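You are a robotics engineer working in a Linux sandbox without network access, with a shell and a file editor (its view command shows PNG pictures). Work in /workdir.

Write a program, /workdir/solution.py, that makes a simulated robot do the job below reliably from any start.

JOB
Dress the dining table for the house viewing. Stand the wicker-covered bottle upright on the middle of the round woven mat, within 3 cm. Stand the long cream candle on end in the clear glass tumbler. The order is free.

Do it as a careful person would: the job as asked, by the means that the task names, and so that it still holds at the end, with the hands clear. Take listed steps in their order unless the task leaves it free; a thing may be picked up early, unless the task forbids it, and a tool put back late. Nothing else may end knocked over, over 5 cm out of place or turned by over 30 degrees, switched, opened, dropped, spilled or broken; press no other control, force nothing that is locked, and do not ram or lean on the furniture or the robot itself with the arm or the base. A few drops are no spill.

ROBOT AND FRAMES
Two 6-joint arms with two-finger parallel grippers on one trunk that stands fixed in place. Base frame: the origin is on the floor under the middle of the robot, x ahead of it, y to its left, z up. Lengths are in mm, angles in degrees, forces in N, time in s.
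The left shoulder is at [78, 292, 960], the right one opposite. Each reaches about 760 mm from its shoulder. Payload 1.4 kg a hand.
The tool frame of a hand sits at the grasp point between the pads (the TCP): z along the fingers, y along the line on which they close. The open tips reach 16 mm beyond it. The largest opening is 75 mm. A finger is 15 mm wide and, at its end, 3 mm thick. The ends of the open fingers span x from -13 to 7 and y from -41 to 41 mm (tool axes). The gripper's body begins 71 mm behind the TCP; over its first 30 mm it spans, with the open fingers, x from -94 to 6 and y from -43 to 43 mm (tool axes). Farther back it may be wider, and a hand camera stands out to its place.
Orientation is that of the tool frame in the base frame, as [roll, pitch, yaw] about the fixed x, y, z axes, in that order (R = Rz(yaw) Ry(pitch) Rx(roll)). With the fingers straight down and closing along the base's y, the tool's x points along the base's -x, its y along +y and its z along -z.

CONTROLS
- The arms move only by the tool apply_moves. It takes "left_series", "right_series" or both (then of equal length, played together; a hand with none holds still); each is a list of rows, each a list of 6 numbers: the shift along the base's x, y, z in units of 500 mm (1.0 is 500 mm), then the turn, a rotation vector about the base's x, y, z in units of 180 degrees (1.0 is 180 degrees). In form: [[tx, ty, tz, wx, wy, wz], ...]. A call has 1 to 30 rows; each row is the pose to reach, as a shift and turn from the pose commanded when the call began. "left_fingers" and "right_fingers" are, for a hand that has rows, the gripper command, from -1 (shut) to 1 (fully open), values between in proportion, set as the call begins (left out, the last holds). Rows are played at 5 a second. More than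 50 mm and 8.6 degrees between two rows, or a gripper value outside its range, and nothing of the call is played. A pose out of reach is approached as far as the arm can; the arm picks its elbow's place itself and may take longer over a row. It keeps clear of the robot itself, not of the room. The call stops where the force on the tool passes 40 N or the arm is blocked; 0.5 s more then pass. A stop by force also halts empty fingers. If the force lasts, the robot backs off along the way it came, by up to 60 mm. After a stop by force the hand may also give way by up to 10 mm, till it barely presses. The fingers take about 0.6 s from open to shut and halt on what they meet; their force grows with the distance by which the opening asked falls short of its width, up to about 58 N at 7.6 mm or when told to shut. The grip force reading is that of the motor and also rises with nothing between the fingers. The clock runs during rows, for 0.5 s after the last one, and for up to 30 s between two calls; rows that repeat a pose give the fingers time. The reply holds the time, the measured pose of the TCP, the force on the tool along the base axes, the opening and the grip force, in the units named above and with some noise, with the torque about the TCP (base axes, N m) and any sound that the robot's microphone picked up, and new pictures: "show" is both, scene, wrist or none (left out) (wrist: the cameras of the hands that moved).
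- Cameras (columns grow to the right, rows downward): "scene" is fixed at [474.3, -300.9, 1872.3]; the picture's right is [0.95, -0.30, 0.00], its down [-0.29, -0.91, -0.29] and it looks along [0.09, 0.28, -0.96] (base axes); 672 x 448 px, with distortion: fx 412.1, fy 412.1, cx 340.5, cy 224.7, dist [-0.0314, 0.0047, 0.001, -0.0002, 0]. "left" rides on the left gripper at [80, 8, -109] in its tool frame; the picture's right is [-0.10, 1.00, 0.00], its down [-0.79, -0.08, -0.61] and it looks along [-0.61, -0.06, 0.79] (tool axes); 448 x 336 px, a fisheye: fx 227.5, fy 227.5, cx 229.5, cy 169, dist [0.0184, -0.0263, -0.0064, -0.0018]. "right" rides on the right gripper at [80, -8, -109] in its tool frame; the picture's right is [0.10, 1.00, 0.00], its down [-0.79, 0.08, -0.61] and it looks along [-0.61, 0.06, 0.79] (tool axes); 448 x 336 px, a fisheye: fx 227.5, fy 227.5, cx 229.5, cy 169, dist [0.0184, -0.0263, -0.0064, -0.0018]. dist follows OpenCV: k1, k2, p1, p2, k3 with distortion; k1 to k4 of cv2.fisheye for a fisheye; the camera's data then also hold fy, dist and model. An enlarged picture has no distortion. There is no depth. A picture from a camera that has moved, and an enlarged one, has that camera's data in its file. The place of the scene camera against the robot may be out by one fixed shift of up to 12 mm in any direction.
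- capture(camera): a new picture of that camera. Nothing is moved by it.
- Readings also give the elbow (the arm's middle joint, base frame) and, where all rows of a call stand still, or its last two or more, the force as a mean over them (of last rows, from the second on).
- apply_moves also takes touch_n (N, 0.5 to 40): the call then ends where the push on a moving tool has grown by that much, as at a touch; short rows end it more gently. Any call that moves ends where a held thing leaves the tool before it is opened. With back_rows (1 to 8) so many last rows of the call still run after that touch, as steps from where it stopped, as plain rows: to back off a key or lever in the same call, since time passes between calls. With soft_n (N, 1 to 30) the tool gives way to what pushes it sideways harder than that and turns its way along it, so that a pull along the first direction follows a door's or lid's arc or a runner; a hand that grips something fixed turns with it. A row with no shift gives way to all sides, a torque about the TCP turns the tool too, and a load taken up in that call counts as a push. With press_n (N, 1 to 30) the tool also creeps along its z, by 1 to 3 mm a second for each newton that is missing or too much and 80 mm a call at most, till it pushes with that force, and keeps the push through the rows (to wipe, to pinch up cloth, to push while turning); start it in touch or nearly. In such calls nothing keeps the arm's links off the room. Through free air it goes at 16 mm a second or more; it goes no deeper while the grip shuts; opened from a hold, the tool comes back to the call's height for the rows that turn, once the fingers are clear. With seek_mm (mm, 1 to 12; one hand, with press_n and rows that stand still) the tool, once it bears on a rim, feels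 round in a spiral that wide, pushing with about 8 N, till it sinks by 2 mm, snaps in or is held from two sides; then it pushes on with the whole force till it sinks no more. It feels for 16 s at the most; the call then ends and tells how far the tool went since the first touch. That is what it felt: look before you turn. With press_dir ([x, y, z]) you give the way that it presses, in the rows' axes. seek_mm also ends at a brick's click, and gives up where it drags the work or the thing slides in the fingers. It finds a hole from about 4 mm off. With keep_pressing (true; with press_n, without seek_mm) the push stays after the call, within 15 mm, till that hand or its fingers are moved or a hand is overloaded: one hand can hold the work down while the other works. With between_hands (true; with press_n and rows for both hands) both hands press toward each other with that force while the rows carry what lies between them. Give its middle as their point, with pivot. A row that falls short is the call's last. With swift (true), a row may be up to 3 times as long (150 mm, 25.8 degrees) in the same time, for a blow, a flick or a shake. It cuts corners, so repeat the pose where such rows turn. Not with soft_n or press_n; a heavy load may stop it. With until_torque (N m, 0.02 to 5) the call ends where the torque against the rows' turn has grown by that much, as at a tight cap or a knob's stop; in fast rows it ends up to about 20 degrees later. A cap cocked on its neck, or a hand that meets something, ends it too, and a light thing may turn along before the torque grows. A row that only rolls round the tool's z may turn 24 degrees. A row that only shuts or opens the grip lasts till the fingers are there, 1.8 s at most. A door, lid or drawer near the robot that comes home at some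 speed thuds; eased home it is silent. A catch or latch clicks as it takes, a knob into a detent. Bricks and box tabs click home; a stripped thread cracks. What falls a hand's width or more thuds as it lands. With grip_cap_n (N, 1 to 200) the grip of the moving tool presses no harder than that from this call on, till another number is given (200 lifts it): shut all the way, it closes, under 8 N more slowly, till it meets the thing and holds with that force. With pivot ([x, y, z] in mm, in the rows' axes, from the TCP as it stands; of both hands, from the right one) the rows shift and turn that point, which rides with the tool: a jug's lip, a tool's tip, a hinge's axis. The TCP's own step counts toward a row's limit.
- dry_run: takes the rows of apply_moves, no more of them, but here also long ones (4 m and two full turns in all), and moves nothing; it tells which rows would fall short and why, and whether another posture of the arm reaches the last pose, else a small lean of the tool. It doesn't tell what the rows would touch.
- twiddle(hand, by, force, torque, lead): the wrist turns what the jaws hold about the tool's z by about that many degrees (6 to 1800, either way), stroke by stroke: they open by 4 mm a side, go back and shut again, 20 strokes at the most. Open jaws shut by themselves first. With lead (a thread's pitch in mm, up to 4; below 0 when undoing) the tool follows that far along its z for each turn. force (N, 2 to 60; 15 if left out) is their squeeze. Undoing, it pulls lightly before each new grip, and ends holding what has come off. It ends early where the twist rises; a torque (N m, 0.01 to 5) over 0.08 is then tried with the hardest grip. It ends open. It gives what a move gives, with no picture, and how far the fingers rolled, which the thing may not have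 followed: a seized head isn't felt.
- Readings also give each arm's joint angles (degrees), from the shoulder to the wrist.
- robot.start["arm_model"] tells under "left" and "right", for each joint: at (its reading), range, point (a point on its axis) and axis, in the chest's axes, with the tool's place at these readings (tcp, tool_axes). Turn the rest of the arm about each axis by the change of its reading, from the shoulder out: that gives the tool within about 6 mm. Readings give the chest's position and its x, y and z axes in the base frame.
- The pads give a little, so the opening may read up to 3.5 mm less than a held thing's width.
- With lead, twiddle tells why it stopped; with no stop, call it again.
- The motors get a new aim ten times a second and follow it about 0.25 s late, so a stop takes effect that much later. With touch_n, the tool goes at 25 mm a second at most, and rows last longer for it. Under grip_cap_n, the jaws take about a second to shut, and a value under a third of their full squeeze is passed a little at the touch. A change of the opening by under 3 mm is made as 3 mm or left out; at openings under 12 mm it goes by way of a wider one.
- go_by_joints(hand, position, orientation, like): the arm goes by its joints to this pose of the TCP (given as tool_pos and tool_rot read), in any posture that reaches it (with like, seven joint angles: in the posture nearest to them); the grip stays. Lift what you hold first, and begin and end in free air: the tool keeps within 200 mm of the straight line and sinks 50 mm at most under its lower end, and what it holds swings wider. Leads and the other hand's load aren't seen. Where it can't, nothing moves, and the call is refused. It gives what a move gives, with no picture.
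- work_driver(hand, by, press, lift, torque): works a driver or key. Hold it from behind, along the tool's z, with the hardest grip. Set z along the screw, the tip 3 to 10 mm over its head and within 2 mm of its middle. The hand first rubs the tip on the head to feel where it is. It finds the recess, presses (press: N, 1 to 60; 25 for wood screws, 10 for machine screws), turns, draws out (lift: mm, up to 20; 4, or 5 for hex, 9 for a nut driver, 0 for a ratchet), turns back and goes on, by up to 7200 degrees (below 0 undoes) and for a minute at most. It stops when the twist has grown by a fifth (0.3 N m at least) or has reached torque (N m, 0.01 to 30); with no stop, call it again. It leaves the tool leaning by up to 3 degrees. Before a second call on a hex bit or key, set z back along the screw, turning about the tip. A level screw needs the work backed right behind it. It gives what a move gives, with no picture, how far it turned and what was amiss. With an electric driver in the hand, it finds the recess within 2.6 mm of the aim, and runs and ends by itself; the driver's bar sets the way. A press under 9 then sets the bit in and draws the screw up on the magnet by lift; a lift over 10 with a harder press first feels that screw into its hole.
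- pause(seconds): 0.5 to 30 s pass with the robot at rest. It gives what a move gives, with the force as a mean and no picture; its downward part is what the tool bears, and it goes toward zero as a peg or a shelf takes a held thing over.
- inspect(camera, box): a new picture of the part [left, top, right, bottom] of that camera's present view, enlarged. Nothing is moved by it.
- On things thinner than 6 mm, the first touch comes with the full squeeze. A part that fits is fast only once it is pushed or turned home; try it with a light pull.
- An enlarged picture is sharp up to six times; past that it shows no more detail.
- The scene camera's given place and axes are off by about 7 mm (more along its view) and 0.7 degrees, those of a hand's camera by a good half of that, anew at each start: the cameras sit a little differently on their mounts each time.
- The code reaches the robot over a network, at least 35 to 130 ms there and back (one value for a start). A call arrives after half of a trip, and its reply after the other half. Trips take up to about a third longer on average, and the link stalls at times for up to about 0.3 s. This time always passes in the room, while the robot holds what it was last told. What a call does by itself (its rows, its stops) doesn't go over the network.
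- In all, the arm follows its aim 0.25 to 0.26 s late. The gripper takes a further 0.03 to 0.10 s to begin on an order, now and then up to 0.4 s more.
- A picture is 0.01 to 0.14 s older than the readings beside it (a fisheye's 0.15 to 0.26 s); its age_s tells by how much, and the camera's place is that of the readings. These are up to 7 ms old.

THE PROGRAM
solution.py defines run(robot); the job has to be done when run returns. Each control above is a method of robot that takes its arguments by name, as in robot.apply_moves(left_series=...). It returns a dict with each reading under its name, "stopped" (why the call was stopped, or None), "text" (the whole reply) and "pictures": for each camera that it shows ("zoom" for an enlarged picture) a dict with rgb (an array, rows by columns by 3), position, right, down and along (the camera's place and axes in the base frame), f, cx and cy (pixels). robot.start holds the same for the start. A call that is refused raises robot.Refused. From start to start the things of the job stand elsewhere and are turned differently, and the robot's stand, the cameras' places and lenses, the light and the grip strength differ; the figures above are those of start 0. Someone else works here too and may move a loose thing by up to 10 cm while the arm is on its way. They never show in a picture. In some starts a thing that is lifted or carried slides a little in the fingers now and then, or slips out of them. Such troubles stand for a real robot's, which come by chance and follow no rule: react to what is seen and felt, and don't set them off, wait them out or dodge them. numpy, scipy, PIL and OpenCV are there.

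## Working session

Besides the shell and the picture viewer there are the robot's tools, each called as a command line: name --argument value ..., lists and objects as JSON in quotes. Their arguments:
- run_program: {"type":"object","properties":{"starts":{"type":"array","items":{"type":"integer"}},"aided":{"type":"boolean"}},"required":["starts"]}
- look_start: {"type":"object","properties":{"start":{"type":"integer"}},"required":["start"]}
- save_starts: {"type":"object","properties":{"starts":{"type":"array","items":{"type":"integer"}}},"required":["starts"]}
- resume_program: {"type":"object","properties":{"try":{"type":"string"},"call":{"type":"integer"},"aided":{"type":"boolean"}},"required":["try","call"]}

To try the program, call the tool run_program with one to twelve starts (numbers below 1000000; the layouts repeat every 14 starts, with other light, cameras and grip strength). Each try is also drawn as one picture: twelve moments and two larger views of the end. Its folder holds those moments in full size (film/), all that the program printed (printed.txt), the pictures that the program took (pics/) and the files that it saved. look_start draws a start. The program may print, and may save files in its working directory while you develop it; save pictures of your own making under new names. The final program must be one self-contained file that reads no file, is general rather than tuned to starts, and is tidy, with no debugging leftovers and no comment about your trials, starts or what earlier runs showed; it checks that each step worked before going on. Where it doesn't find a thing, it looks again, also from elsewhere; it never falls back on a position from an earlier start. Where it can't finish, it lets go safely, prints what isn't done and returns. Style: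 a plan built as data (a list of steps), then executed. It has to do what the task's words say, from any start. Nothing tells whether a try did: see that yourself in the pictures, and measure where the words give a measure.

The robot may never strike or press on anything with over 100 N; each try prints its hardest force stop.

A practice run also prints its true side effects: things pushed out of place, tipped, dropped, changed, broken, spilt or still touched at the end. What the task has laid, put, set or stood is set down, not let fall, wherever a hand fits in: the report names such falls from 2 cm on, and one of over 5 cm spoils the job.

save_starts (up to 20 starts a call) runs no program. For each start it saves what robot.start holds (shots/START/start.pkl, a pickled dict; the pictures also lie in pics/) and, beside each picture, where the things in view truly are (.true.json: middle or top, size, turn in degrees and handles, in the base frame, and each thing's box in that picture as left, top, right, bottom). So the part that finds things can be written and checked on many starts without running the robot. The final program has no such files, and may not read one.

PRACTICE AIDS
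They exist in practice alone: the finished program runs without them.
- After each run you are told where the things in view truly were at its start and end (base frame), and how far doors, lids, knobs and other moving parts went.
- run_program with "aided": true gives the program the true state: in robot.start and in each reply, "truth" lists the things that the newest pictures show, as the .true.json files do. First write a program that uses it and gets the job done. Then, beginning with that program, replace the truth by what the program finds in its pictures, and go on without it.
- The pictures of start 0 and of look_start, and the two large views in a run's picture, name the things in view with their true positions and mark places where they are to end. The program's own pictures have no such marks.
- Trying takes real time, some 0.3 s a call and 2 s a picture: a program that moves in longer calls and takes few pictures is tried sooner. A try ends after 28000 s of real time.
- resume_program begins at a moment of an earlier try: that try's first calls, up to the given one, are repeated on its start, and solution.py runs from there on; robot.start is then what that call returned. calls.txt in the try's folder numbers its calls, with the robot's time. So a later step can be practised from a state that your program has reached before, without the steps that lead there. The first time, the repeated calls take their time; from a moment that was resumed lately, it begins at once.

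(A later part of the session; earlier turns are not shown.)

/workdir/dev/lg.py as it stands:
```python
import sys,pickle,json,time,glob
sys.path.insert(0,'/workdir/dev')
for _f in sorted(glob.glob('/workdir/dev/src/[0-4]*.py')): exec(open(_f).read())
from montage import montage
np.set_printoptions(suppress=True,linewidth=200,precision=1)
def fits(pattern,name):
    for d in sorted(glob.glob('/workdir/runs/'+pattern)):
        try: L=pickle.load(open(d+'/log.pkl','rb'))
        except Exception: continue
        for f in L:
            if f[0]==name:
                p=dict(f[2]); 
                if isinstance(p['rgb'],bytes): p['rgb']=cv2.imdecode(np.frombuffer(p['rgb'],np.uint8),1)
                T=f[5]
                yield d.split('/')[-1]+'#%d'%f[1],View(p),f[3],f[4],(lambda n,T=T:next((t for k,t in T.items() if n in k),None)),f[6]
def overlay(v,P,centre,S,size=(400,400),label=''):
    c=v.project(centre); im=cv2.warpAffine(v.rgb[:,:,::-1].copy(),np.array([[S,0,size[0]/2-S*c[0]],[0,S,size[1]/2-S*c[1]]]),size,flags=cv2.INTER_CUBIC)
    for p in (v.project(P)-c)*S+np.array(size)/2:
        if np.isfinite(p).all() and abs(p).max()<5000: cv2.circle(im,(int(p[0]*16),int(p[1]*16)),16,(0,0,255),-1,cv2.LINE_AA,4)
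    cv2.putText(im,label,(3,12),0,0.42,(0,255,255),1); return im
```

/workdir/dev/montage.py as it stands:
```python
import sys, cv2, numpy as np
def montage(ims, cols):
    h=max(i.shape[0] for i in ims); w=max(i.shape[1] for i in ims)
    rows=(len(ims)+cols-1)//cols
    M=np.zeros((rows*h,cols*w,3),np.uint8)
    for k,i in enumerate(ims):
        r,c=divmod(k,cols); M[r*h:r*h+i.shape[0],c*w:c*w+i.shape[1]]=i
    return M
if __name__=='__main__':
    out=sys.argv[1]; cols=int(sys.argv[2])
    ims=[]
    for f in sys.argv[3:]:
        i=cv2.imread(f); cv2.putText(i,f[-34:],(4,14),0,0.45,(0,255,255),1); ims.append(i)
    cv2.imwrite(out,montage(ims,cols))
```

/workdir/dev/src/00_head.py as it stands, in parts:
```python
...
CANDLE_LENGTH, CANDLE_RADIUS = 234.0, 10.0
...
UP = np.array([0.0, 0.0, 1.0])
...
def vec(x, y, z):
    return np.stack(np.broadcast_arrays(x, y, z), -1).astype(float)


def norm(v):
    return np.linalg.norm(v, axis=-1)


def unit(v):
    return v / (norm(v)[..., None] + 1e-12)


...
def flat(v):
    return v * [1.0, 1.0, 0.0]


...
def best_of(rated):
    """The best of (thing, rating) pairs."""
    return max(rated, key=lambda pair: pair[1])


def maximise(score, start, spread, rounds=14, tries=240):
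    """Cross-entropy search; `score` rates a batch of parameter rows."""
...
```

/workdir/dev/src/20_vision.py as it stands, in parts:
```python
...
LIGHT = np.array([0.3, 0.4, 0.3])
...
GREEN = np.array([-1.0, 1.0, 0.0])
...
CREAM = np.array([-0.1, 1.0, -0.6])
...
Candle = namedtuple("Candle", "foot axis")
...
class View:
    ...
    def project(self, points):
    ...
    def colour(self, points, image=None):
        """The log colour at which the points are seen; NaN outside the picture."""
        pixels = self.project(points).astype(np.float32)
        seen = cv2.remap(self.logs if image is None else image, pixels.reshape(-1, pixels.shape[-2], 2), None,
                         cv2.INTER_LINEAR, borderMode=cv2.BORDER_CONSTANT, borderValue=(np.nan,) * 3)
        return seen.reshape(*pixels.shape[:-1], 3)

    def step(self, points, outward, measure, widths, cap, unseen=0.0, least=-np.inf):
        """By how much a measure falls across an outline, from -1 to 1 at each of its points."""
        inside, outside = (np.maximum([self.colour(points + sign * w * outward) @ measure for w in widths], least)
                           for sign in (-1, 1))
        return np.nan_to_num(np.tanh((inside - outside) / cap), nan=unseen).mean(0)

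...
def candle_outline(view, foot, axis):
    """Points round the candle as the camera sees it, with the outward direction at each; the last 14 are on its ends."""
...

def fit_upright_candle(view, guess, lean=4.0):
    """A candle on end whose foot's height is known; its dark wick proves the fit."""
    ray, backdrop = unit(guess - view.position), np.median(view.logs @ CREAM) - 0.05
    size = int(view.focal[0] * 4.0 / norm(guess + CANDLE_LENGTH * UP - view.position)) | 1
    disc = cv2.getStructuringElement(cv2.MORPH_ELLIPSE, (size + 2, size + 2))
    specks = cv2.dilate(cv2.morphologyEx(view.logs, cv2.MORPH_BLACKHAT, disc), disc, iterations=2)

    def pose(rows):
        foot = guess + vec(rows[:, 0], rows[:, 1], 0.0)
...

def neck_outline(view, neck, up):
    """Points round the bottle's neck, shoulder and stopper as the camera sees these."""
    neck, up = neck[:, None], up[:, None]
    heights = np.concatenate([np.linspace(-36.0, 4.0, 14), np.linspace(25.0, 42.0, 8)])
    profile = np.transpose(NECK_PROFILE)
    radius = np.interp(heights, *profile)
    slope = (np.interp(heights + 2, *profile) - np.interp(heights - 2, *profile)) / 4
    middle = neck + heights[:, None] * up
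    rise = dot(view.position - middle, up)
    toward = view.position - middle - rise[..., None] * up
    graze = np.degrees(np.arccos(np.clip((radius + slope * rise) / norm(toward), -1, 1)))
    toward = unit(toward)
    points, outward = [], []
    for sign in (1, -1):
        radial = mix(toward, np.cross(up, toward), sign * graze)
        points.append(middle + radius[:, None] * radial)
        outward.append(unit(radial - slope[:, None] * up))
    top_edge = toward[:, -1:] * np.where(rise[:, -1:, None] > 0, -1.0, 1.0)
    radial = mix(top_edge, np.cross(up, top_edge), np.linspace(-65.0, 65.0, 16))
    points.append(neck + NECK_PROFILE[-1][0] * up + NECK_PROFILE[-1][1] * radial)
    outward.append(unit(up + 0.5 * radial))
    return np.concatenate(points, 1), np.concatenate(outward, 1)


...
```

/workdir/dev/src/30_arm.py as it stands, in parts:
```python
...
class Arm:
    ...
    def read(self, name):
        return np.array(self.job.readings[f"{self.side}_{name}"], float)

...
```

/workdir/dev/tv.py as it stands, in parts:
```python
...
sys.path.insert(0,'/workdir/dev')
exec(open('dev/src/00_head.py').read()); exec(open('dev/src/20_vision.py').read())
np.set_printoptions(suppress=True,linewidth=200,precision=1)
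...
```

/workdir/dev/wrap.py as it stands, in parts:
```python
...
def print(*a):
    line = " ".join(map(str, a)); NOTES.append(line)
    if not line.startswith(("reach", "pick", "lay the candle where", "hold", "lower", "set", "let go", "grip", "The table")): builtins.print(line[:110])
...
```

run_program --starts '[134,136,137,138,139,140,141,142]' --aided true

```text
start 134: the program ran to its end; ended at 237 s after 188 calls; force stops 0; side effects: none; picture: runs/033_start134/film.png
truly, at the start (base frame, mm): wicker demijohn middle [499.0, -290.0, 883.0], turned -90.0 degrees; round seagrass mat middle [491.0, 8.0, 759.0], turned -91.0 degrees; dinner candle middle [422.0, 403.0, 761.0], turned 177.0 degrees; tumbler middle [479.0, 510.0, 796.0], turned -86.0 degrees; green stopper middle [500.0, -290.0, 1014.0], turned -90.0 degrees; woven place mat middle [498.0, 25.0, 752.0], its own corners [[359.0, -203.0, 753.0], [636.0, -184.0, 753.0], [640.0, 246.0, 753.0], [332.0, 219.0, 753.0]], 94% lying open
truly, at the end (base frame, mm): wicker demijohn middle [482.0, 8.0, 895.0], turned -63.0 degrees; round seagrass mat middle [489.0, 22.0, 759.0], turned -91.0 degrees; dinner candle middle [479.0, 515.0, 882.0], turned 147.0 degrees; tumbler middle [479.0, 510.0, 796.0], turned -85.0 degrees; green stopper middle [483.0, 8.0, 1027.0], turned -63.0 degrees
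FAKE candle [-64.  44.   0.]
trouble: the candle may have been moved
FAKE tumbler [36. 31.  0.]
trouble: the tumbler may have been moved
FAKE bottle [-61.  19.   0.]
trouble: the bottle may have been moved
FAKE mat [-53.   7.   0.]
trouble: stopped in row 13 (right hand): the held thing left the tool; the commanded pose is now the measured

start 136: the program ran to its end; ended at 348 s after 265 calls; force stops 0; side effects: none; picture: runs/033_start136/film.png
truly, at the start (base frame, mm): wicker demijohn middle [488.0, -390.0, 883.0], turned -163.0 degrees; round seagrass mat middle [503.0, -47.0, 759.0], turned 88.0 degrees; dinner candle middle [575.0, 237.0, 761.0], turned 6.0 degrees; tumbler middle [460.0, 372.0, 796.0], turned -10.0 degrees; green stopper middle [488.0, -391.0, 1014.0], turned -163.0 degrees; padded stool middle [165.0, -625.0, 331.0], turned -98.0 degrees
truly, at the end (base frame, mm): wicker demijohn middle [502.0, -56.0, 895.0], turned -75.0 degrees; round seagrass mat middle [502.0, -46.0, 759.0], turned 89.0 degrees; dinner candle middle [465.0, 371.0, 882.0], turned -176.0 degrees; tumbler middle [461.0, 375.0, 796.0], turned -11.0 degrees; green stopper middle [504.0, -55.0, 1026.0], turned -75.0 degrees
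FAKE candle [ -1. -98.   0.]
trouble: the candle may have been moved
FAKE tumbler [ 93. -17.   0.]
trouble: the left arm fell short
trouble: the left arm fell short
FAKE bottle [-74.  59.   0.]
trouble: the bottle may have been moved
FAKE mat [-61. -31.   0.]

start 137: the program ran to its end; ended at 348 s after 270 calls; force stops 0; side effects: none; picture: runs/033_start137/film.png
truly, at the start (base frame, mm): wicker demijohn middle [599.0, -340.0, 883.0], turned -90.0 degrees; round seagrass mat middle [591.0, -42.0, 759.0], turned -91.0 degrees; dinner candle middle [474.0, 343.0, 761.0], turned -1.0 degrees; tumbler middle [504.0, 460.0, 796.0], turned -6.0 degrees; green stopper middle [600.0, -340.0, 1014.0], turned -90.0 degrees; padded stool middle [165.0, -625.0, 331.0], turned -98.0 degrees
truly, at the end (base frame, mm): wicker demijohn middle [583.0, -51.0, 895.0], turned -73.0 degrees; round seagrass mat middle [592.0, -41.0, 759.0], turned -91.0 degrees; dinner candle middle [517.0, 463.0, 882.0], turned 104.0 degrees; tumbler middle [504.0, 460.0, 796.0], turned -6.0 degrees; green stopper middle [584.0, -51.0, 1027.0], turned -73.0 degrees
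FAKE candle [ 31. -40.   0.]
trouble: the candle may have been moved
trouble: the candle may have been moved
FAKE tumbler [15. 64.  0.]
trouble: the tumbler may have been moved
FAKE bottle [91. 13.  0.]
trouble: the bottle may have been moved
FAKE mat [66. 35.  0.]
trouble: stopped in row 10 (right hand): the held thing left the tool; the commanded pose is now the measured

start 138: the program ran to its end; ended at 328 s after 265 calls; force stops 0; side effects: none; picture: runs/033_start138/film.png
truly, at the start (base frame, mm): wicker demijohn middle [418.0, -350.0, 883.0], turned 98.0 degrees; round seagrass mat middle [491.0, -42.0, 759.0], turned -91.0 degrees; dinner candle middle [448.0, 293.0, 761.0], turned -3.0 degrees; tumbler middle [375.0, 449.0, 796.0], turned -81.0 degrees; green stopper middle [417.0, -350.0, 1014.0], turned 98.0 degrees; woven place mat middle [498.0, -25.0, 752.0], its own corners [[359.0, -253.0, 753.0], [636.0, -234.0, 753.0], [640.0, 196.0, 753.0], [332.0, 169.0, 753.0]], 94% lying open
truly, at the end (base frame, mm): wicker demijohn middle [498.0, -41.0, 895.0], turned 109.0 degrees; round seagrass mat middle [494.0, -41.0, 759.0], turned -90.0 degrees; dinner candle middle [380.0, 449.0, 882.0], turned -118.0 degrees; tumbler middle [378.0, 450.0, 796.0], turned -79.0 degrees; green stopper middle [497.0, -41.0, 1026.0], turned 110.0 degrees
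FAKE candle [-50.  33.   0.]
trouble: the candle may have been moved
FAKE tumbler [-9. 51.  0.]
trouble: the tumbler may have been moved
FAKE bottle [-23. -77.   0.]
trouble: the bottle may have been moved
FAKE mat [40. 26.  0.]
trouble: stopped in row 17 (right hand): the held thing left the tool; the commanded pose is now the measured

start 139: the program ran to its end; ended at 463 s after 395 calls; force stops 0; side effects: none; picture: runs/033_start139/film.png
truly, at the start (base frame, mm): wicker demijohn middle [452.0, -325.0, 883.0], turned -63.0 degrees; round seagrass mat middle [460.0, 70.0, 759.0], turned 179.0 degrees; dinner candle middle [386.0, 319.0, 761.0], turned -25.0 degrees; tumbler middle [505.0, 493.0, 796.0], turned -79.0 degrees; green stopper middle [453.0, -325.0, 1014.0], turned -63.0 degrees; woven place mat middle [547.0, 26.0, 752.0], its own corners [[402.0, -203.0, 753.0], [701.0, -183.0, 753.0], [694.0, 242.0, 753.0], [376.0, 228.0, 753.0]], 100% lying open
truly, at the end (base frame, mm): wicker demijohn middle [461.0, 65.0, 895.0], turned -49.0 degrees; round seagrass mat middle [462.0, 71.0, 759.0], turned 180.0 degrees; dinner candle middle [487.0, 482.0, 882.0], turned 176.0 degrees; tumbler middle [504.0, 492.0, 796.0], turned -79.0 degrees; green stopper middle [462.0, 65.0, 1026.0], turned -49.0 degrees
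FAKE candle [ 40. -23.   0.]
trouble: the candle may have been moved
FAKE tumbler [ 64. -70.   0.]
trouble: the tumbler may have been moved
trouble: the tumbler may have been moved
trouble: the candle stands beside the tumbler
trouble: the candle stands beside the tumbler
FAKE bottle [ 55. -16.   0.]
trouble: the bottle may have been moved
FAKE mat [-20. -64.   0.]

start 140: the program ran to its end; ended at 263 s after 205 calls; force stops 0; side effects: none; picture: runs/033_start140/film.png
truly, at the start (base frame, mm): wicker demijohn middle [649.0, -340.0, 883.0], turned -90.0 degrees; round seagrass mat middle [607.0, -44.0, 759.0], turned -90.0 degrees; dinner candle middle [643.0, 356.0, 761.0], turned 73.0 degrees; tumbler middle [515.0, 302.0, 796.0], turned 102.0 degrees; green stopper middle [650.0, -340.0, 1014.0], turned -90.0 degrees
truly, at the end (base frame, mm): wicker demijohn middle [600.0, -48.0, 895.0], turned -72.0 degrees; round seagrass mat middle [608.0, -42.0, 759.0], turned -90.0 degrees; dinner candle middle [521.0, 307.0, 882.0], turned 171.0 degrees; tumbler middle [515.0, 302.0, 796.0], turned 102.0 degrees
FAKE candle [-50. -53.   0.]
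trouble: the candle may have been moved
FAKE tumbler [58. 28.  0.]
trouble: the tumbler may have been moved
FAKE bottle [10. 87.  0.]
trouble: the bottle may have been moved
FAKE mat [-25.  36.   0.]

start 141: the program ran to its end; ended at 291 s after 219 calls; force stops 0; side effects: none; picture: runs/033_start141/film.png
truly, at the start (base frame, mm): wicker demijohn middle [412.0, -342.0, 883.0], turned -93.0 degrees; round seagrass mat middle [541.0, 8.0, 759.0], turned -91.0 degrees; dinner candle middle [567.0, 296.0, 761.0], turned -11.0 degrees; tumbler middle [516.0, 511.0, 796.0], turned -173.0 degrees; green stopper middle [413.0, -342.0, 1014.0], turned -93.0 degrees; woven place mat middle [549.0, 26.0, 752.0], its own corners [[409.0, -202.0, 753.0], [690.0, -183.0, 753.0], [691.0, 246.0, 753.0], [382.0, 218.0, 753.0]], 93% lying open
truly, at the end (base frame, mm): wicker demijohn middle [542.0, 4.0, 895.0], turned -70.0 degrees; round seagrass mat middle [541.0, 9.0, 759.0], turned -91.0 degrees; dinner candle middle [529.0, 509.0, 882.0], turned -163.0 degrees; tumbler middle [516.0, 511.0, 796.0], turned -173.0 degrees; green stopper middle [542.0, 4.0, 1028.0], turned -166.0 degrees
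FAKE candle [-42. -29.   0.]
trouble: the candle may have been moved
FAKE tumbler [48. 14.  0.]
trouble: the tumbler may have been moved
FAKE bottle [-79.  26.   0.]
trouble: the bottle may have been moved
FAKE mat [-45.  70.   0.]
trouble: stopped in row 13 (right hand): the held thing left the tool; the commanded pose is now the measured 
trouble: the bottle may have been moved

start 142: the program ran to its end; ended at 326 s after 234 calls; force stops 0; side effects: none; picture: runs/033_start142/film.png
truly, at the start (base frame, mm): wicker demijohn middle [499.0, -290.0, 883.0], turned -90.0 degrees; round seagrass mat middle [443.0, 8.0, 759.0], turned 175.0 degrees; dinner candle middle [529.0, 364.0, 761.0], turned 12.0 degrees; tumbler middle [383.0, 483.0, 796.0], turned -120.0 degrees; green stopper middle [500.0, -290.0, 1014.0], turned -90.0 degrees; woven place mat middle [495.0, 35.0, 752.0], its own corners [[350.0, -176.0, 753.0], [649.0, -179.0, 753.0], [633.0, 249.0, 753.0], [328.0, 220.0, 753.0]], 94% lying open
truly, at the end (base frame, mm): wicker demijohn middle [440.0, 9.0, 895.0], turned -62.0 degrees; round seagrass mat middle [445.0, 10.0, 759.0], turned 175.0 degrees; dinner candle middle [481.0, 491.0, 882.0], turned 106.0 degrees; tumbler middle [481.0, 487.0, 796.0], turned -120.0 degrees; green stopper middle [442.0, 10.0, 1026.0], turned -62.0 degrees
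FAKE candle [-16.  77.   0.]
trouble: the candle may have been moved
FAKE tumbler [-83.  16.   0.]
FAKE bottle [22. 73.  0.]
trouble: the bottle may have been moved
FAKE mat [ 81. -17.   0.]
```

```bash
cd /workdir/runs; f() { grep -v "fingers\|spot \|near candle\|roll\|direct\|in tumbler\|neck" 033_start$1/notes.txt | cut -c1-130; }; echo == 142; f 142 | sed -n '/FAKE tumbler/,/let go of the candle/p' | head -40; echo == 139; f 139 | sed -n '/FAKE tumbler/,/let go of the candle/p' | cut -c1-125 | head -75
```

```text
== 142
   #65 t94 FAKE tumbler [-83.2  15.9   0. ]
   #65 t94 relay (105.00 -1.00 0.00) [397.9 337.8 760. ] -135.00
pick the candle up
   #84 t126 lags [ 3.  3.  3.  3.  3.  3.  4.  3.  3.  6. 10. 14.]
   #85 t127 touch [329.2 362.6 765.6] 105.54
lay the candle where it can be taken for standing
   #102 t148 lags [ 4.  4.  3.  3.  4.  2.  4.  4.  3.  4.  4.  7. 11. 15.]
   #103 t149 touch [412.3 333.8 765. ] 0.00
   #108 t158       TRUE candle [413.0, 326.0, 760.0] -134.00 54 [744.0, 777.0]
pick the candle up
   #130 t181 lags [ 3.  3.  3.  5.  3.  3.  3.  3.  5.  9. 13.]
   #131 t182 touch [392.8 314.4 765. ] 134.72
hold the candle upright over the tumbler
   #133 t186 azimuth -40.94
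lower the candle into the tumbler
   #135 t192       TRUE candle [466.0, 489.0, 1017.0] 151.00 91 [896.0, 1138.0]
   #136 t192 rim [-0.4 -0.5  0. ] 0.79
   #136 t192 held candle [10.6 -0.3 -0. ] [-1.5 -0.6] 0.82 foot z 896.60
   #139 t196       TRUE candle [478.0, 492.0, 1016.0] 101.00 92 [895.0, 1137.0]
   #140 t196 rim [-0.1 -0.2  0. ] 0.79
   #140 t196 held candle [ 1.9 -2.8 -0. ] [0.4 0.1] 0.84 foot z 896.40
   #173 t226 lags [ 4.  4.  4.  3.  4.  4.  4.  4.  4.  3.  4.  4.  4.  4.  3.  4.  4.  4.  4.  4.  4.  4.  4.  3.  3.  3.  4.  4.
   #174 t227 touch [478.7 489.5 901.8] 761.80
set the candle plumb
   #175 t227       TRUE candle [480.0, 492.0, 882.0] 111.00 92 [761.0, 1003.0]
   #176 t227 rim [0.2 0.3 0. ] 0.76
   #176 t227 held candle [-0.3 -3.4  0. ] [-0.1  0.5] 0.90 foot z 762.00
let go of the candle
== 139
   #18 t21 FAKE tumbler [ 63.5 -69.6   0. ]
pick the candle up
   #37 t44 lags [ 5.  4.  4.  5.  5.  5.  5.  5.  9. 12. 16.]
   #38 t45 touch [401.3 307.2 765.7] 134.03
hold the candle upright over the tumbler
   #40 t49 azimuth 9.53
lower the candle into the tumbler
   #42 t53       TRUE candle [570.0, 427.0, 1002.0] -10.00 89 [881.0, 1123.0]
   #43 t53 rim [-2.5  1.   0. ] -0.08
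trouble: the tumbler may have been moved
   #47 t59       TRUE candle [226.0, 301.0, 1063.0] -1.00 54 [958.0, 1167.0]
hold the candle upright over the tumbler
   #49 t59 azimuth -5.61
lower the candle into the tumbler
   #51 t64       TRUE candle [504.0, 493.0, 997.0] 64.00 89 [876.0, 1118.0]
   #52 t64 rim [-0.  -0.9  0. ] 0.29
trouble: the tumbler may have been moved
   #56 t70       TRUE candle [224.0, 298.0, 1062.0] -1.00 54 [958.0, 1166.0]
   #58 t70 relay (135.00 1.00 10.00) [492.1 397.7 760. ] -45.00
lay the candle where it can be taken for standing
   #71 t86 lags [ 5.  5.  5.  4.  4.  4.  3.  3.  3.  4.  8. 11.]
   #72 t87 touch [488.8 366.5 769.4] -8.00
   #77 t98       TRUE candle [476.0, 382.0, 761.0] -46.00 0 [750.0, 772.0]
pick the candle up
   #99 t121 lags [ 6.  6.  5.  5.  5.  4.  3.  5.  8. 12.]
   #105 t127 lags [ 4.  7. 11. 14.]
   #106 t128 touch [481.9 364.6 768.8] 135.94
hold the candle upright over the tumbler
   #108 t131 azimuth -6.11
lower the candle into the tumbler
   #110 t136       TRUE candle [512.0, 493.0, 1009.0] 67.00 90 [888.0, 1129.0]
   #111 t136 rim [-1.7 -2.3  0. ] 0.32
   #111 t136 held candle [-4.6  4.1 -0. ] [1.9 1.1] 0.62 foot z 898.60
   #114 t140       TRUE candle [505.0, 494.0, 1006.0] 160.00 91 [885.0, 1127.0]
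   #115 t140 rim [-0.8 -1.1  0. ] 0.33
   #115 t140 held candle [-24.2 -13.3  -0. ] [-6.2 -3.7] 0.68 foot z 897.60
   #119 t146       TRUE candle [490.0, 488.0, 1010.0] 45.00 86 [889.0, 1132.0]
   #120 t146 rim [-1.2  0.8  0. ] 0.53
   #120 t146 held candle [24.9 16.  -0. ] [5.7 4. ] 0.66 foot z 900.30
   #123 t150       TRUE candle [505.0, 498.0, 1010.0] 172.00 91 [889.0, 1131.0]
   #124 t150 rim [ 0.6 -1.6  0. ] 0.53
   #124 t150 held candle [-0.5 -4.5 -0. ] [ 0.2 -0.4] 0.65 foot z 900.40
   #154 t177 lags [ 1.  1.  1.  1.  0.  0.  0.  0.  0. -0. -0.  0.  0. -0. -0. -1. -1.  0. -1. -1.  0. -1. -0. -1. -0. -1. -0
   #155 t178 touch [494.2 504.3 912.6] 772.60
set the candle plumb
   #156 t178       TRUE candle [510.0, 501.0, 882.0] -172.00 92 [761.0, 1003.0]
   #157 t178 rim [1.5 1.7 0. ] 0.78
   #157 t178 held candle [-34.2 -18.9   0. ] [-7.4 -3.4] 0.73 foot z 762.00
trouble: the candle stands beside the tumbler
   #161 t187       TRUE candle [227.0, 297.0, 1064.0] -2.00 53 [961.0, 1168.0]
hold the candle upright over the tumbler
   #163 t187 azimuth -5.73
lower the candle into the tumbler
   #165 t192       TRUE candle [489.0, 483.0, 1001.0] 64.00 89 [880.0, 1122.0]
   #166 t192 rim [-0.6  1.1  0. ] 0.63
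   #166 t192 held candle [20.4 18.8 -0. ] [2.6 2.5] 0.67 foot z 891.00
   #170 t197       TRUE candle [506.0, 499.0, 1004.0] -180.00 92 [883.0, 1125.0]
   #171 t197 rim [ 0.3 -1.8  0. ] 0.58
   #171 t197 held candle [-25.9 -19.   -0. ] [-6.3 -4. ] 0.66 foot z 894.10
   #174 t201       TRUE candle [490.0, 489.0, 1003.0] 39.00 86 [882.0, 1125.0]
   #175 t201 rim [-0.6  1.4  0. ] 0.50
   #175 t201 held candle [26.  14.3 -0. ] [6.  3.3] 0.64 foot z 894.20
   #178 t205       TRUE candle [506.0, 497.0, 1004.0] 171.00 91 [883.0, 1125.0]
   #179 t205 rim [ 0.2 -1.3  0. ] 0.42
   #179 t205 held candle [-26.4 -17.   -0. ] [-6.1 -3.7] 0.66 foot z 894.20
   #213 t236 lags [ 1.  0.  1.  1.  1.  1.  1.  0.  1.  1.  1.  0.  1.  1.  1.  0.  1.  1.  1.  1.  0.  1. -0.  0.  1.  1.  1
   #214 t237 touch [482.4 496.6 912.9] 772.90
set the candle plumb
   #215 t237       TRUE candle [496.0, 491.0, 883.0] 46.00 88 [762.0, 1004.0]
   #216 t237 rim [0.9 1.4 0. ] 0.75
   #216 t237 held candle [-34.9 -21.7   0. ] [-6.9 -5.6] 0.65 foot z 762.00
trouble: the candle stands beside the tumbler
   #220 t246       TRUE candle [229.0, 299.0, 1063.0] -1.00 53 [960.0, 1167.0]
   #222 t246 relay (135.00 1.00 10.00) [492.1 397.7 760. ] -45.00
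lay the candle where it can be taken for standing
```

```bash
cd /workdir/runs; f() { grep -v "fingers\|spot \|near candle\|roll\|direct\|in tumbler\|neck" 033_start$1/notes.txt | cut -c1-130; }; echo == 136; f 136 | sed -n '/FAKE tumbler/,/let go of the candle/p' | head -36; for s in 141 138 134 137; do echo == $s; f $s | sed -n '/STOPPED/,/bottle off/p' | grep -v ^trouble; done
```

```text
== 136
   #67 t86 FAKE tumbler [ 93.  -17.1   0. ]
   #67 t86 relay (105.00 -1.00 0.00) [430.  302.9 760. ] 90.00
pick the candle up
   #86 t115 lags [ 4.  4.  4.  4.  4.  4.  4.  4.  6. 10. 14.]
   #92 t120 lags [ 3.  5.  8. 12.]
   #93 t121 touch [624.8 284.2 772.2] 104.29
lay the candle where it can be taken for standing
trouble: the left arm fell short
trouble: the left arm fell short
   #103 t141       TRUE candle [233.0, 301.0, 1091.0] 178.00 45 [1054.0, 1128.0]
   #103 t141       TRUE tumbler [461.0, 375.0, 796.0] -11.00 0 [750.0, 842.0]
   #105 t141 relay (105.00 -1.00 0.00) [517.4 238.4 760. ] -150.00
lay the candle where it can be taken for standing
   #122 t162 lags [18. 18. 18. 19. 18. 18. 18. 18. 17. 18. 17. 18. 20. 23. 27.]
   #123 t163 touch [546.1 266.4 771.2] -15.00
   #128 t174       TRUE candle [543.0, 263.0, 760.0] -153.00 54 [743.0, 777.0]
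pick the candle up
   #151 t196 lags [ 9.  9.  9.  9. 10. 10.  9.  9.  9. 12. 16. 20.]
   #152 t197 touch [523.9 250.7 767.6] 133.12
hold the candle upright over the tumbler
   #154 t200 azimuth -55.28
lower the candle into the tumbler
   #156 t206       TRUE candle [448.0, 366.0, 1015.0] -89.00 90 [894.0, 1136.0]
   #157 t206 rim [0.2 1.5 0. ] 0.90
   #157 t206 held candle [14.3  2.4 -0. ] [ 1.6 -2.5] 0.76 foot z 899.40
   #160 t210       TRUE candle [459.0, 373.0, 1017.0] -150.00 92 [896.0, 1138.0]
   #161 t210 rim [-0.5 -1.7  0. ] 0.90
   #161 t210 held candle [-1.4 -0.  -0. ] [-2.8  5. ] 0.75 foot z 900.60
   #164 t214       TRUE candle [462.0, 365.0, 1014.0] -71.00 88 [893.0, 1136.0]
   #165 t214 rim [0.3 0.1 0. ] 0.91
   #165 t214 held candle [ 3.2 -2.1 -0. ] [ 3.4 -4.3] 0.77 foot z 899.70
   #168 t218       TRUE candle [458.0, 368.0, 1016.0] -135.00 92 [895.0, 1137.0]
   #169 t218 rim [-0.7  0.8  0. ] 0.91
   #169 t218 held candle [-1.3  3.7 -0. ] [-0.3 -0.4] 0.78 foot z 899.80
   #202 t246 lags [ 3.  4.  3.  3.  3.  2.  2.  2.  3.  3.  3.  3.  4.  3.  3.  3.  3.  3.  3.  4.  3.  3.  4.  3.  3.  3.  4.  3.
   #203 t247 touch [458.4 378.4 906.1] 766.10
== 141
   #175 t226 STOPPED stopped in row 13 (right hand): the held thing left the tool; the commanded pose is now the measured one
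   #180 t235       TRUE demi [409.0, -289.0, 883.0] -93.00 0 [750.0, 1016.0]
   #180 t235       TRUE stopper [410.0, -289.0, 1016.0] 172.00 0 [1002.0, 1030.0]
   #183 t235 bottle off by [-136.7 -303.7   -0. ]
== 138
   #237 t286 STOPPED stopped in row 17 (right hand): the held thing left the tool; the commanded pose is now the measured one
   #242 t294       TRUE demi [514.0, -46.0, 895.0] 112.00 0 [762.0, 1028.0]
   #242 t294       TRUE stopper [513.0, -47.0, 1027.0] 112.00 0 [1013.0, 1041.0]
   #245 t294 bottle off by [20.4 -7.4  0. ]
== 134
   #127 t156 STOPPED stopped in row 13 (right hand): the held thing left the tool; the commanded pose is now the measured one
   #132 t164       TRUE demi [485.0, -235.0, 889.0] -82.00 6 [746.0, 1032.0]
   #132 t164       TRUE seagrass [488.0, 19.0, 759.0] -91.00 0 [756.0, 762.0]
   #132 t164       TRUE stopper [486.0, -248.0, 1020.0] -82.00 6 [1003.0, 1036.0]
   #135 t164 bottle off by [  -1.2 -270.4   -0. ]
== 137
   #242 t307 STOPPED stopped in row 10 (right hand): the held thing left the tool; the commanded pose is now the measured one
   #247 t315       TRUE demi [584.0, -340.0, 883.0] -91.00 0 [750.0, 1016.0]
   #247 t315       TRUE stopper [586.0, -340.0, 1014.0] -91.00 0 [1000.0, 1028.0]
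   #250 t315 bottle off by [  -2.4 -294.6   -0. ]
```

```bash
cd /workdir/dev; grep -n "TRUE tumbler\|spot tumbler" ../runs/033_start142/notes.txt | head -5 | cut -c1-120; cat > u5.py <<'EOF'
exec(open('/workdir/dev/lg.py').read())
ims=[]
want=sys.argv[2].split(',')
L=list(fits(sys.argv[1],'fit_upright_candle'))
for n in want:
    fs=[f for f in L if f[0].endswith('#'+n)]
    tag,v,a,out,T,rd=max(fs,key=lambda f:f[3][1])
    foot,axis=out[0]
    P=candle_outline(v,foot[None],axis[None])[0][0]
    ims.append(overlay(v,P[::2],foot+117*axis,1.1,(400,330),'%s %s'%(tag[4:],[round(float(f[3][1]),2) for f in fs])))
cv2.imwrite('m1.png',montage(ims,5))
EOF
python u5.py 033_start139 111,115,120,124,157,166,171,175,179,216
```

```text
3:   #3 t6       TRUE tumbler [383.0, 483.0, 796.0] -120.00 0 [750.0, 842.0]
8:   #5 t6 spot tumbler [374.6 501.8 842. ] 0.98
18:   #14 t27       TRUE tumbler [481.0, 487.0, 796.0] -120.00 0 [750.0, 842.0]
21:   #16 t27 spot tumbler [472.6 507.2 842. ] 0.97
44:   #63 t94 spot tumbler [472.6 507.5 842. ] 0.97
```

View /workdir/dev/m1.png

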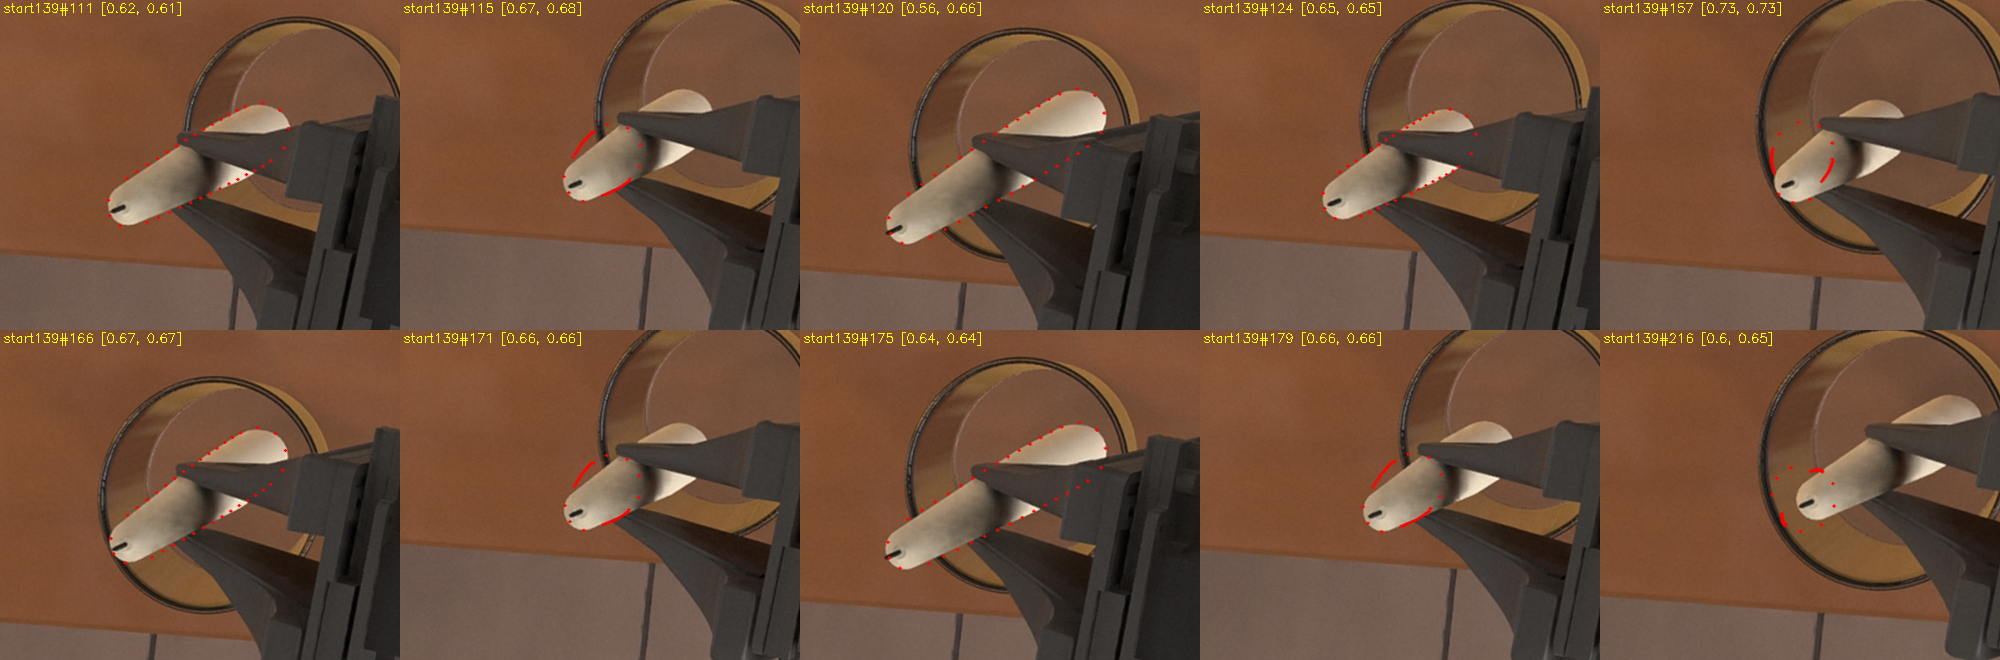

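```bash
cd /workdir/dev; cp src/20_vision.py old_vision.py; python - <<'EOF'
p='src/20_vision.py'; s=open(p).read()
old=s[s.index('def fit_upright_candle'):s.index('def neck_outline')]
new='''def fit_upright_candle(view, guess, lean):
    """A candle on end whose foot's height is known. Its dark wick proves the fit; the dark hand may hide parts."""
    ray, backdrop = unit(guess - view.position), np.median(view.logs @ CREAM) - 0.05
    shade = np.percentile(view.logs @ LIGHT, 60) - 0.4
    size = int(view.focal[0] * 4.0 / norm(guess + CANDLE_LENGTH * UP - view.position)) | 1
    disc = cv2.getStructuringElement(cv2.MORPH_ELLIPSE, (size + 2, size + 2))
    specks = cv2.dilate(cv2.morphologyEx(view.logs, cv2.MORPH_BLACKHAT, disc), disc, iterations=2)

    def pose(rows):
        foot = guess + vec(rows[:, 0], rows[:, 1], 0.0)
        return foot, unit(guess + vec(rows[:, 2], rows[:, 3], CANDLE_LENGTH) - foot)

    def marks(foot, axis, widths):
        """How sharp the outline is, how much of it is in plain view, and how clear the wick is."""
        points, outward = candle_outline(view, foot, axis)
        edges = view.step(points, outward, CREAM, widths, 0.07, least=backdrop)
        inside, outside = (np.clip(np.nan_to_num(view.colour(points + w * outward) @ LIGHT - shade) / 0.2, 0.0, 1.0)
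                           for w in (-2.0, 2.0))
        weights = inside * (0.3 + 0.7 * outside) / 14.0
        weights[:, :-14] *= (0.6 + 6.0 * norm(np.cross(axis, ray)))[:, None] / 4.0
        wick = np.nan_to_num(view.colour(foot + CANDLE_LENGTH * axis, specks) @ LIGHT)
        return (weights * np.maximum(edges, -0.2)).sum(-1) / (weights.sum(-1) + 0.05), weights.sum(-1), np.minimum(wick / 0.45, 1.0)

    def score(rows, widths):
        foot, axis = pose(rows)
        sharpness, extent, wick = marks(foot, axis, widths)
        return extent * (sharpness - 0.35) + 0.3 * wick - 0.02 * np.square(np.degrees(norm(flat(axis))) / lean)

    rows = np.random.default_rng(0).normal(size=(6000, 4)) * [18.0, 18.0, 4.0 * lean, 4.0 * lean]
    rows[:, 2:] += rows[:, :2]
    rows, fits = rows[np.argsort(-score(rows, (5.0,)))], []
    for _ in range(10):
        row = maximise(lambda rows: score(rows, (2.0, 5.0)), rows[0], [7.0] * 4, 8, 160)[0]
        fits.append(maximise(lambda rows: score(rows, (0.8, 2.0)), row, [3.0] * 4, 8, 120))
        rows = rows[np.minimum(norm(rows - rows[0]), norm(rows - fits[-1][0])) > 14.0]
    foot, axis = pose(best_of(fits)[0][None])
    sharpness, extent, wick = np.ravel(marks(foot, axis, (0.8, 2.0)))
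    return Candle(foot[0], axis[0]), sharpness * wick


'''
s=s.replace(old,new); open(p,'w').write(s)
EOF
cat > u8.py <<'EOF'
import os; os.environ['OMP_NUM_THREADS']='1'; os.environ['OPENBLAS_NUM_THREADS']='1'
exec(open('/workdir/dev/lg.py').read())
cv2.setNumThreads(1)
from multiprocessing import Pool
A=list(fits('03[1-9]_start*','fit_upright_candle'))
F=[f for f in A if f[2][1]==3.0]
pos=[f for f in F if f[4]('candle')['centre'][2]>850]; neg=[f for f in F if f[4]('candle')['centre'][2]<850]
pos=[f for i,f in enumerate(pos) if f[3][1]<0.7 or i%3==0 or '33_start136' in f[0] or '33_start139' in f[0]]
neg=list({f[0].split('#')[0]:f for f in neg}.values())
LP,LN=map(float,sys.argv[1:3])
def one(arg):
    k,i=arg; f=(pos if k=='pos' else neg)[i]
    return fit_upright_candle(f[1],f[2][0],LP if k=='pos' else LN)
if __name__=='__main__':
    with Pool(2) as p: R=p.map(one,[('pos',i) for i in range(len(pos))]); N=p.map(one,[('neg',i) for i in range(len(neg))])
    print(len(pos),'pos',np.round(sorted(r[1] for r in R)[:16],2).tolist(),'\n neg',sorted([(round(float(r[1]),2),int(norm(r[0].foot-f[2][0]))) for f,r in zip(neg,N)])[::-1][:10])
    mv=[max(norm(r[0].foot-f[3][0][0])/3,np.degrees(norm(r[0].axis-f[3][0][1]))) for f,r in zip(pos,R)]
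    print(' moved',[(f[0][9:],round(float(m),1)) for f,m in zip(pos,mv) if m>1])
    o=list(dict.fromkeys([*np.argsort([r[1] for r in R])[:3],*np.argsort(mv)[::-1][:18]]))[:18]
    ims=[overlay(pos[i][1],candle_outline(pos[i][1],R[i][0].foot[None],R[i][0].axis[None])[0][0][::2],R[i][0].foot+117*R[i][0].axis,0.8,(320,260),'%s %.2f'%(pos[i][0][4:],R[i][1])) for i in o]
    cv2.imwrite('m1.png',montage(ims,6))
EOF
time python u8.py 5 18
```

```text
119 pos [0.4, 0.49, 0.58, 0.58, 0.62, 0.62, 0.62, 0.62, 0.64, 0.64, 0.64, 0.65, 0.65, 0.65, 0.66, 0.68] 
 neg [(0.66, 28), (0.65, 31), (0.64, 29), (0.63, 30), (0.63, 27), (0.62, 40), (0.61, 29), (0.61, 29), (0.58, 29), (0.55, 43)]
 moved [('102#115', 3.4), ('102#150', 3.5), ('110#119', 8.5), ('134#94', 3.2), ('134#103', 3.0), ('134#155', 1.5), ('134#164', 2.7), ('134#168', 10.0), ('134#222', 5.6), ('136#161', 5.1), ('138#99', 22.2), ('138#103', 12.8), ('138#107', 1.9), ('138#110', 11.3), ('139#120', 15.4), ('139#171', 9.0), ('139#179', 9.3), ('139#285', 8.6), ('139#293', 9.2), ('141#141', 5.5)]
real	1m51.726s
user	3m12.012s
sys	0m11.101s
```

View /workdir/dev/m1.png

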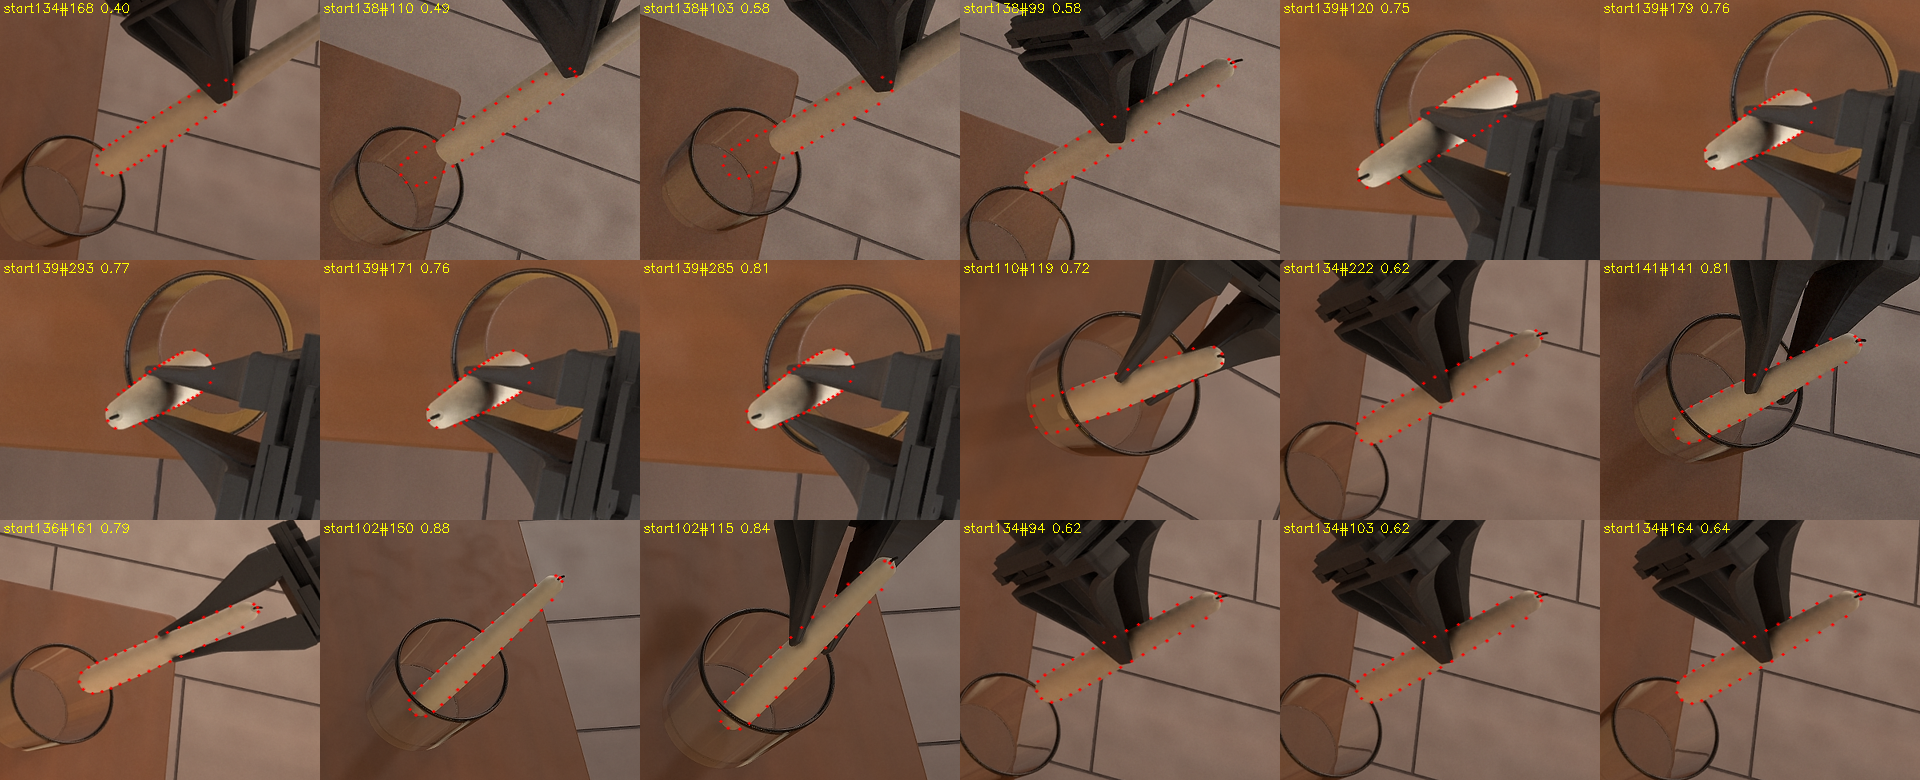

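```bash
cd /workdir/dev; cat > u4.py <<'EOF'
exec(open('/workdir/dev/lg.py').read())
A={f[0][4:]:f for f in fits('03[1-9]_start*','fit_upright_candle') if f[2][1]==3.0}
rows=[[],[],[]]
for n in sys.argv[1:]:
    tag,v,a,out,T,rd=A['start'+n]; foot,axis=out[0]; c=v.project(foot+90*axis); S=0.8
    M=np.array([[S,0,160-S*c[0]],[0,S,120-S*c[1]]])
    for k,(m,p) in enumerate(((GREEN,15),(np.array([-.7,1,0.0]),15),(CREAM,50))):
        x=v.logs@m; x=(x-np.percentile(x,p))/0.4*255
        im=cv2.applyColorMap(np.clip(x,0,255).astype(np.uint8),cv2.COLORMAP_JET)
        im=cv2.warpAffine(im,M,(320,240)); cv2.putText(im,n,(3,14),0,0.5,(255,255,255),1); rows[k].append(im)
cv2.imwrite('m1.png',montage(sum(rows,[]),len(rows[0])))
EOF
python u4.py 110#119 102#115 141#141 134#94 139#171 100#136
```

```text
(no output)
```

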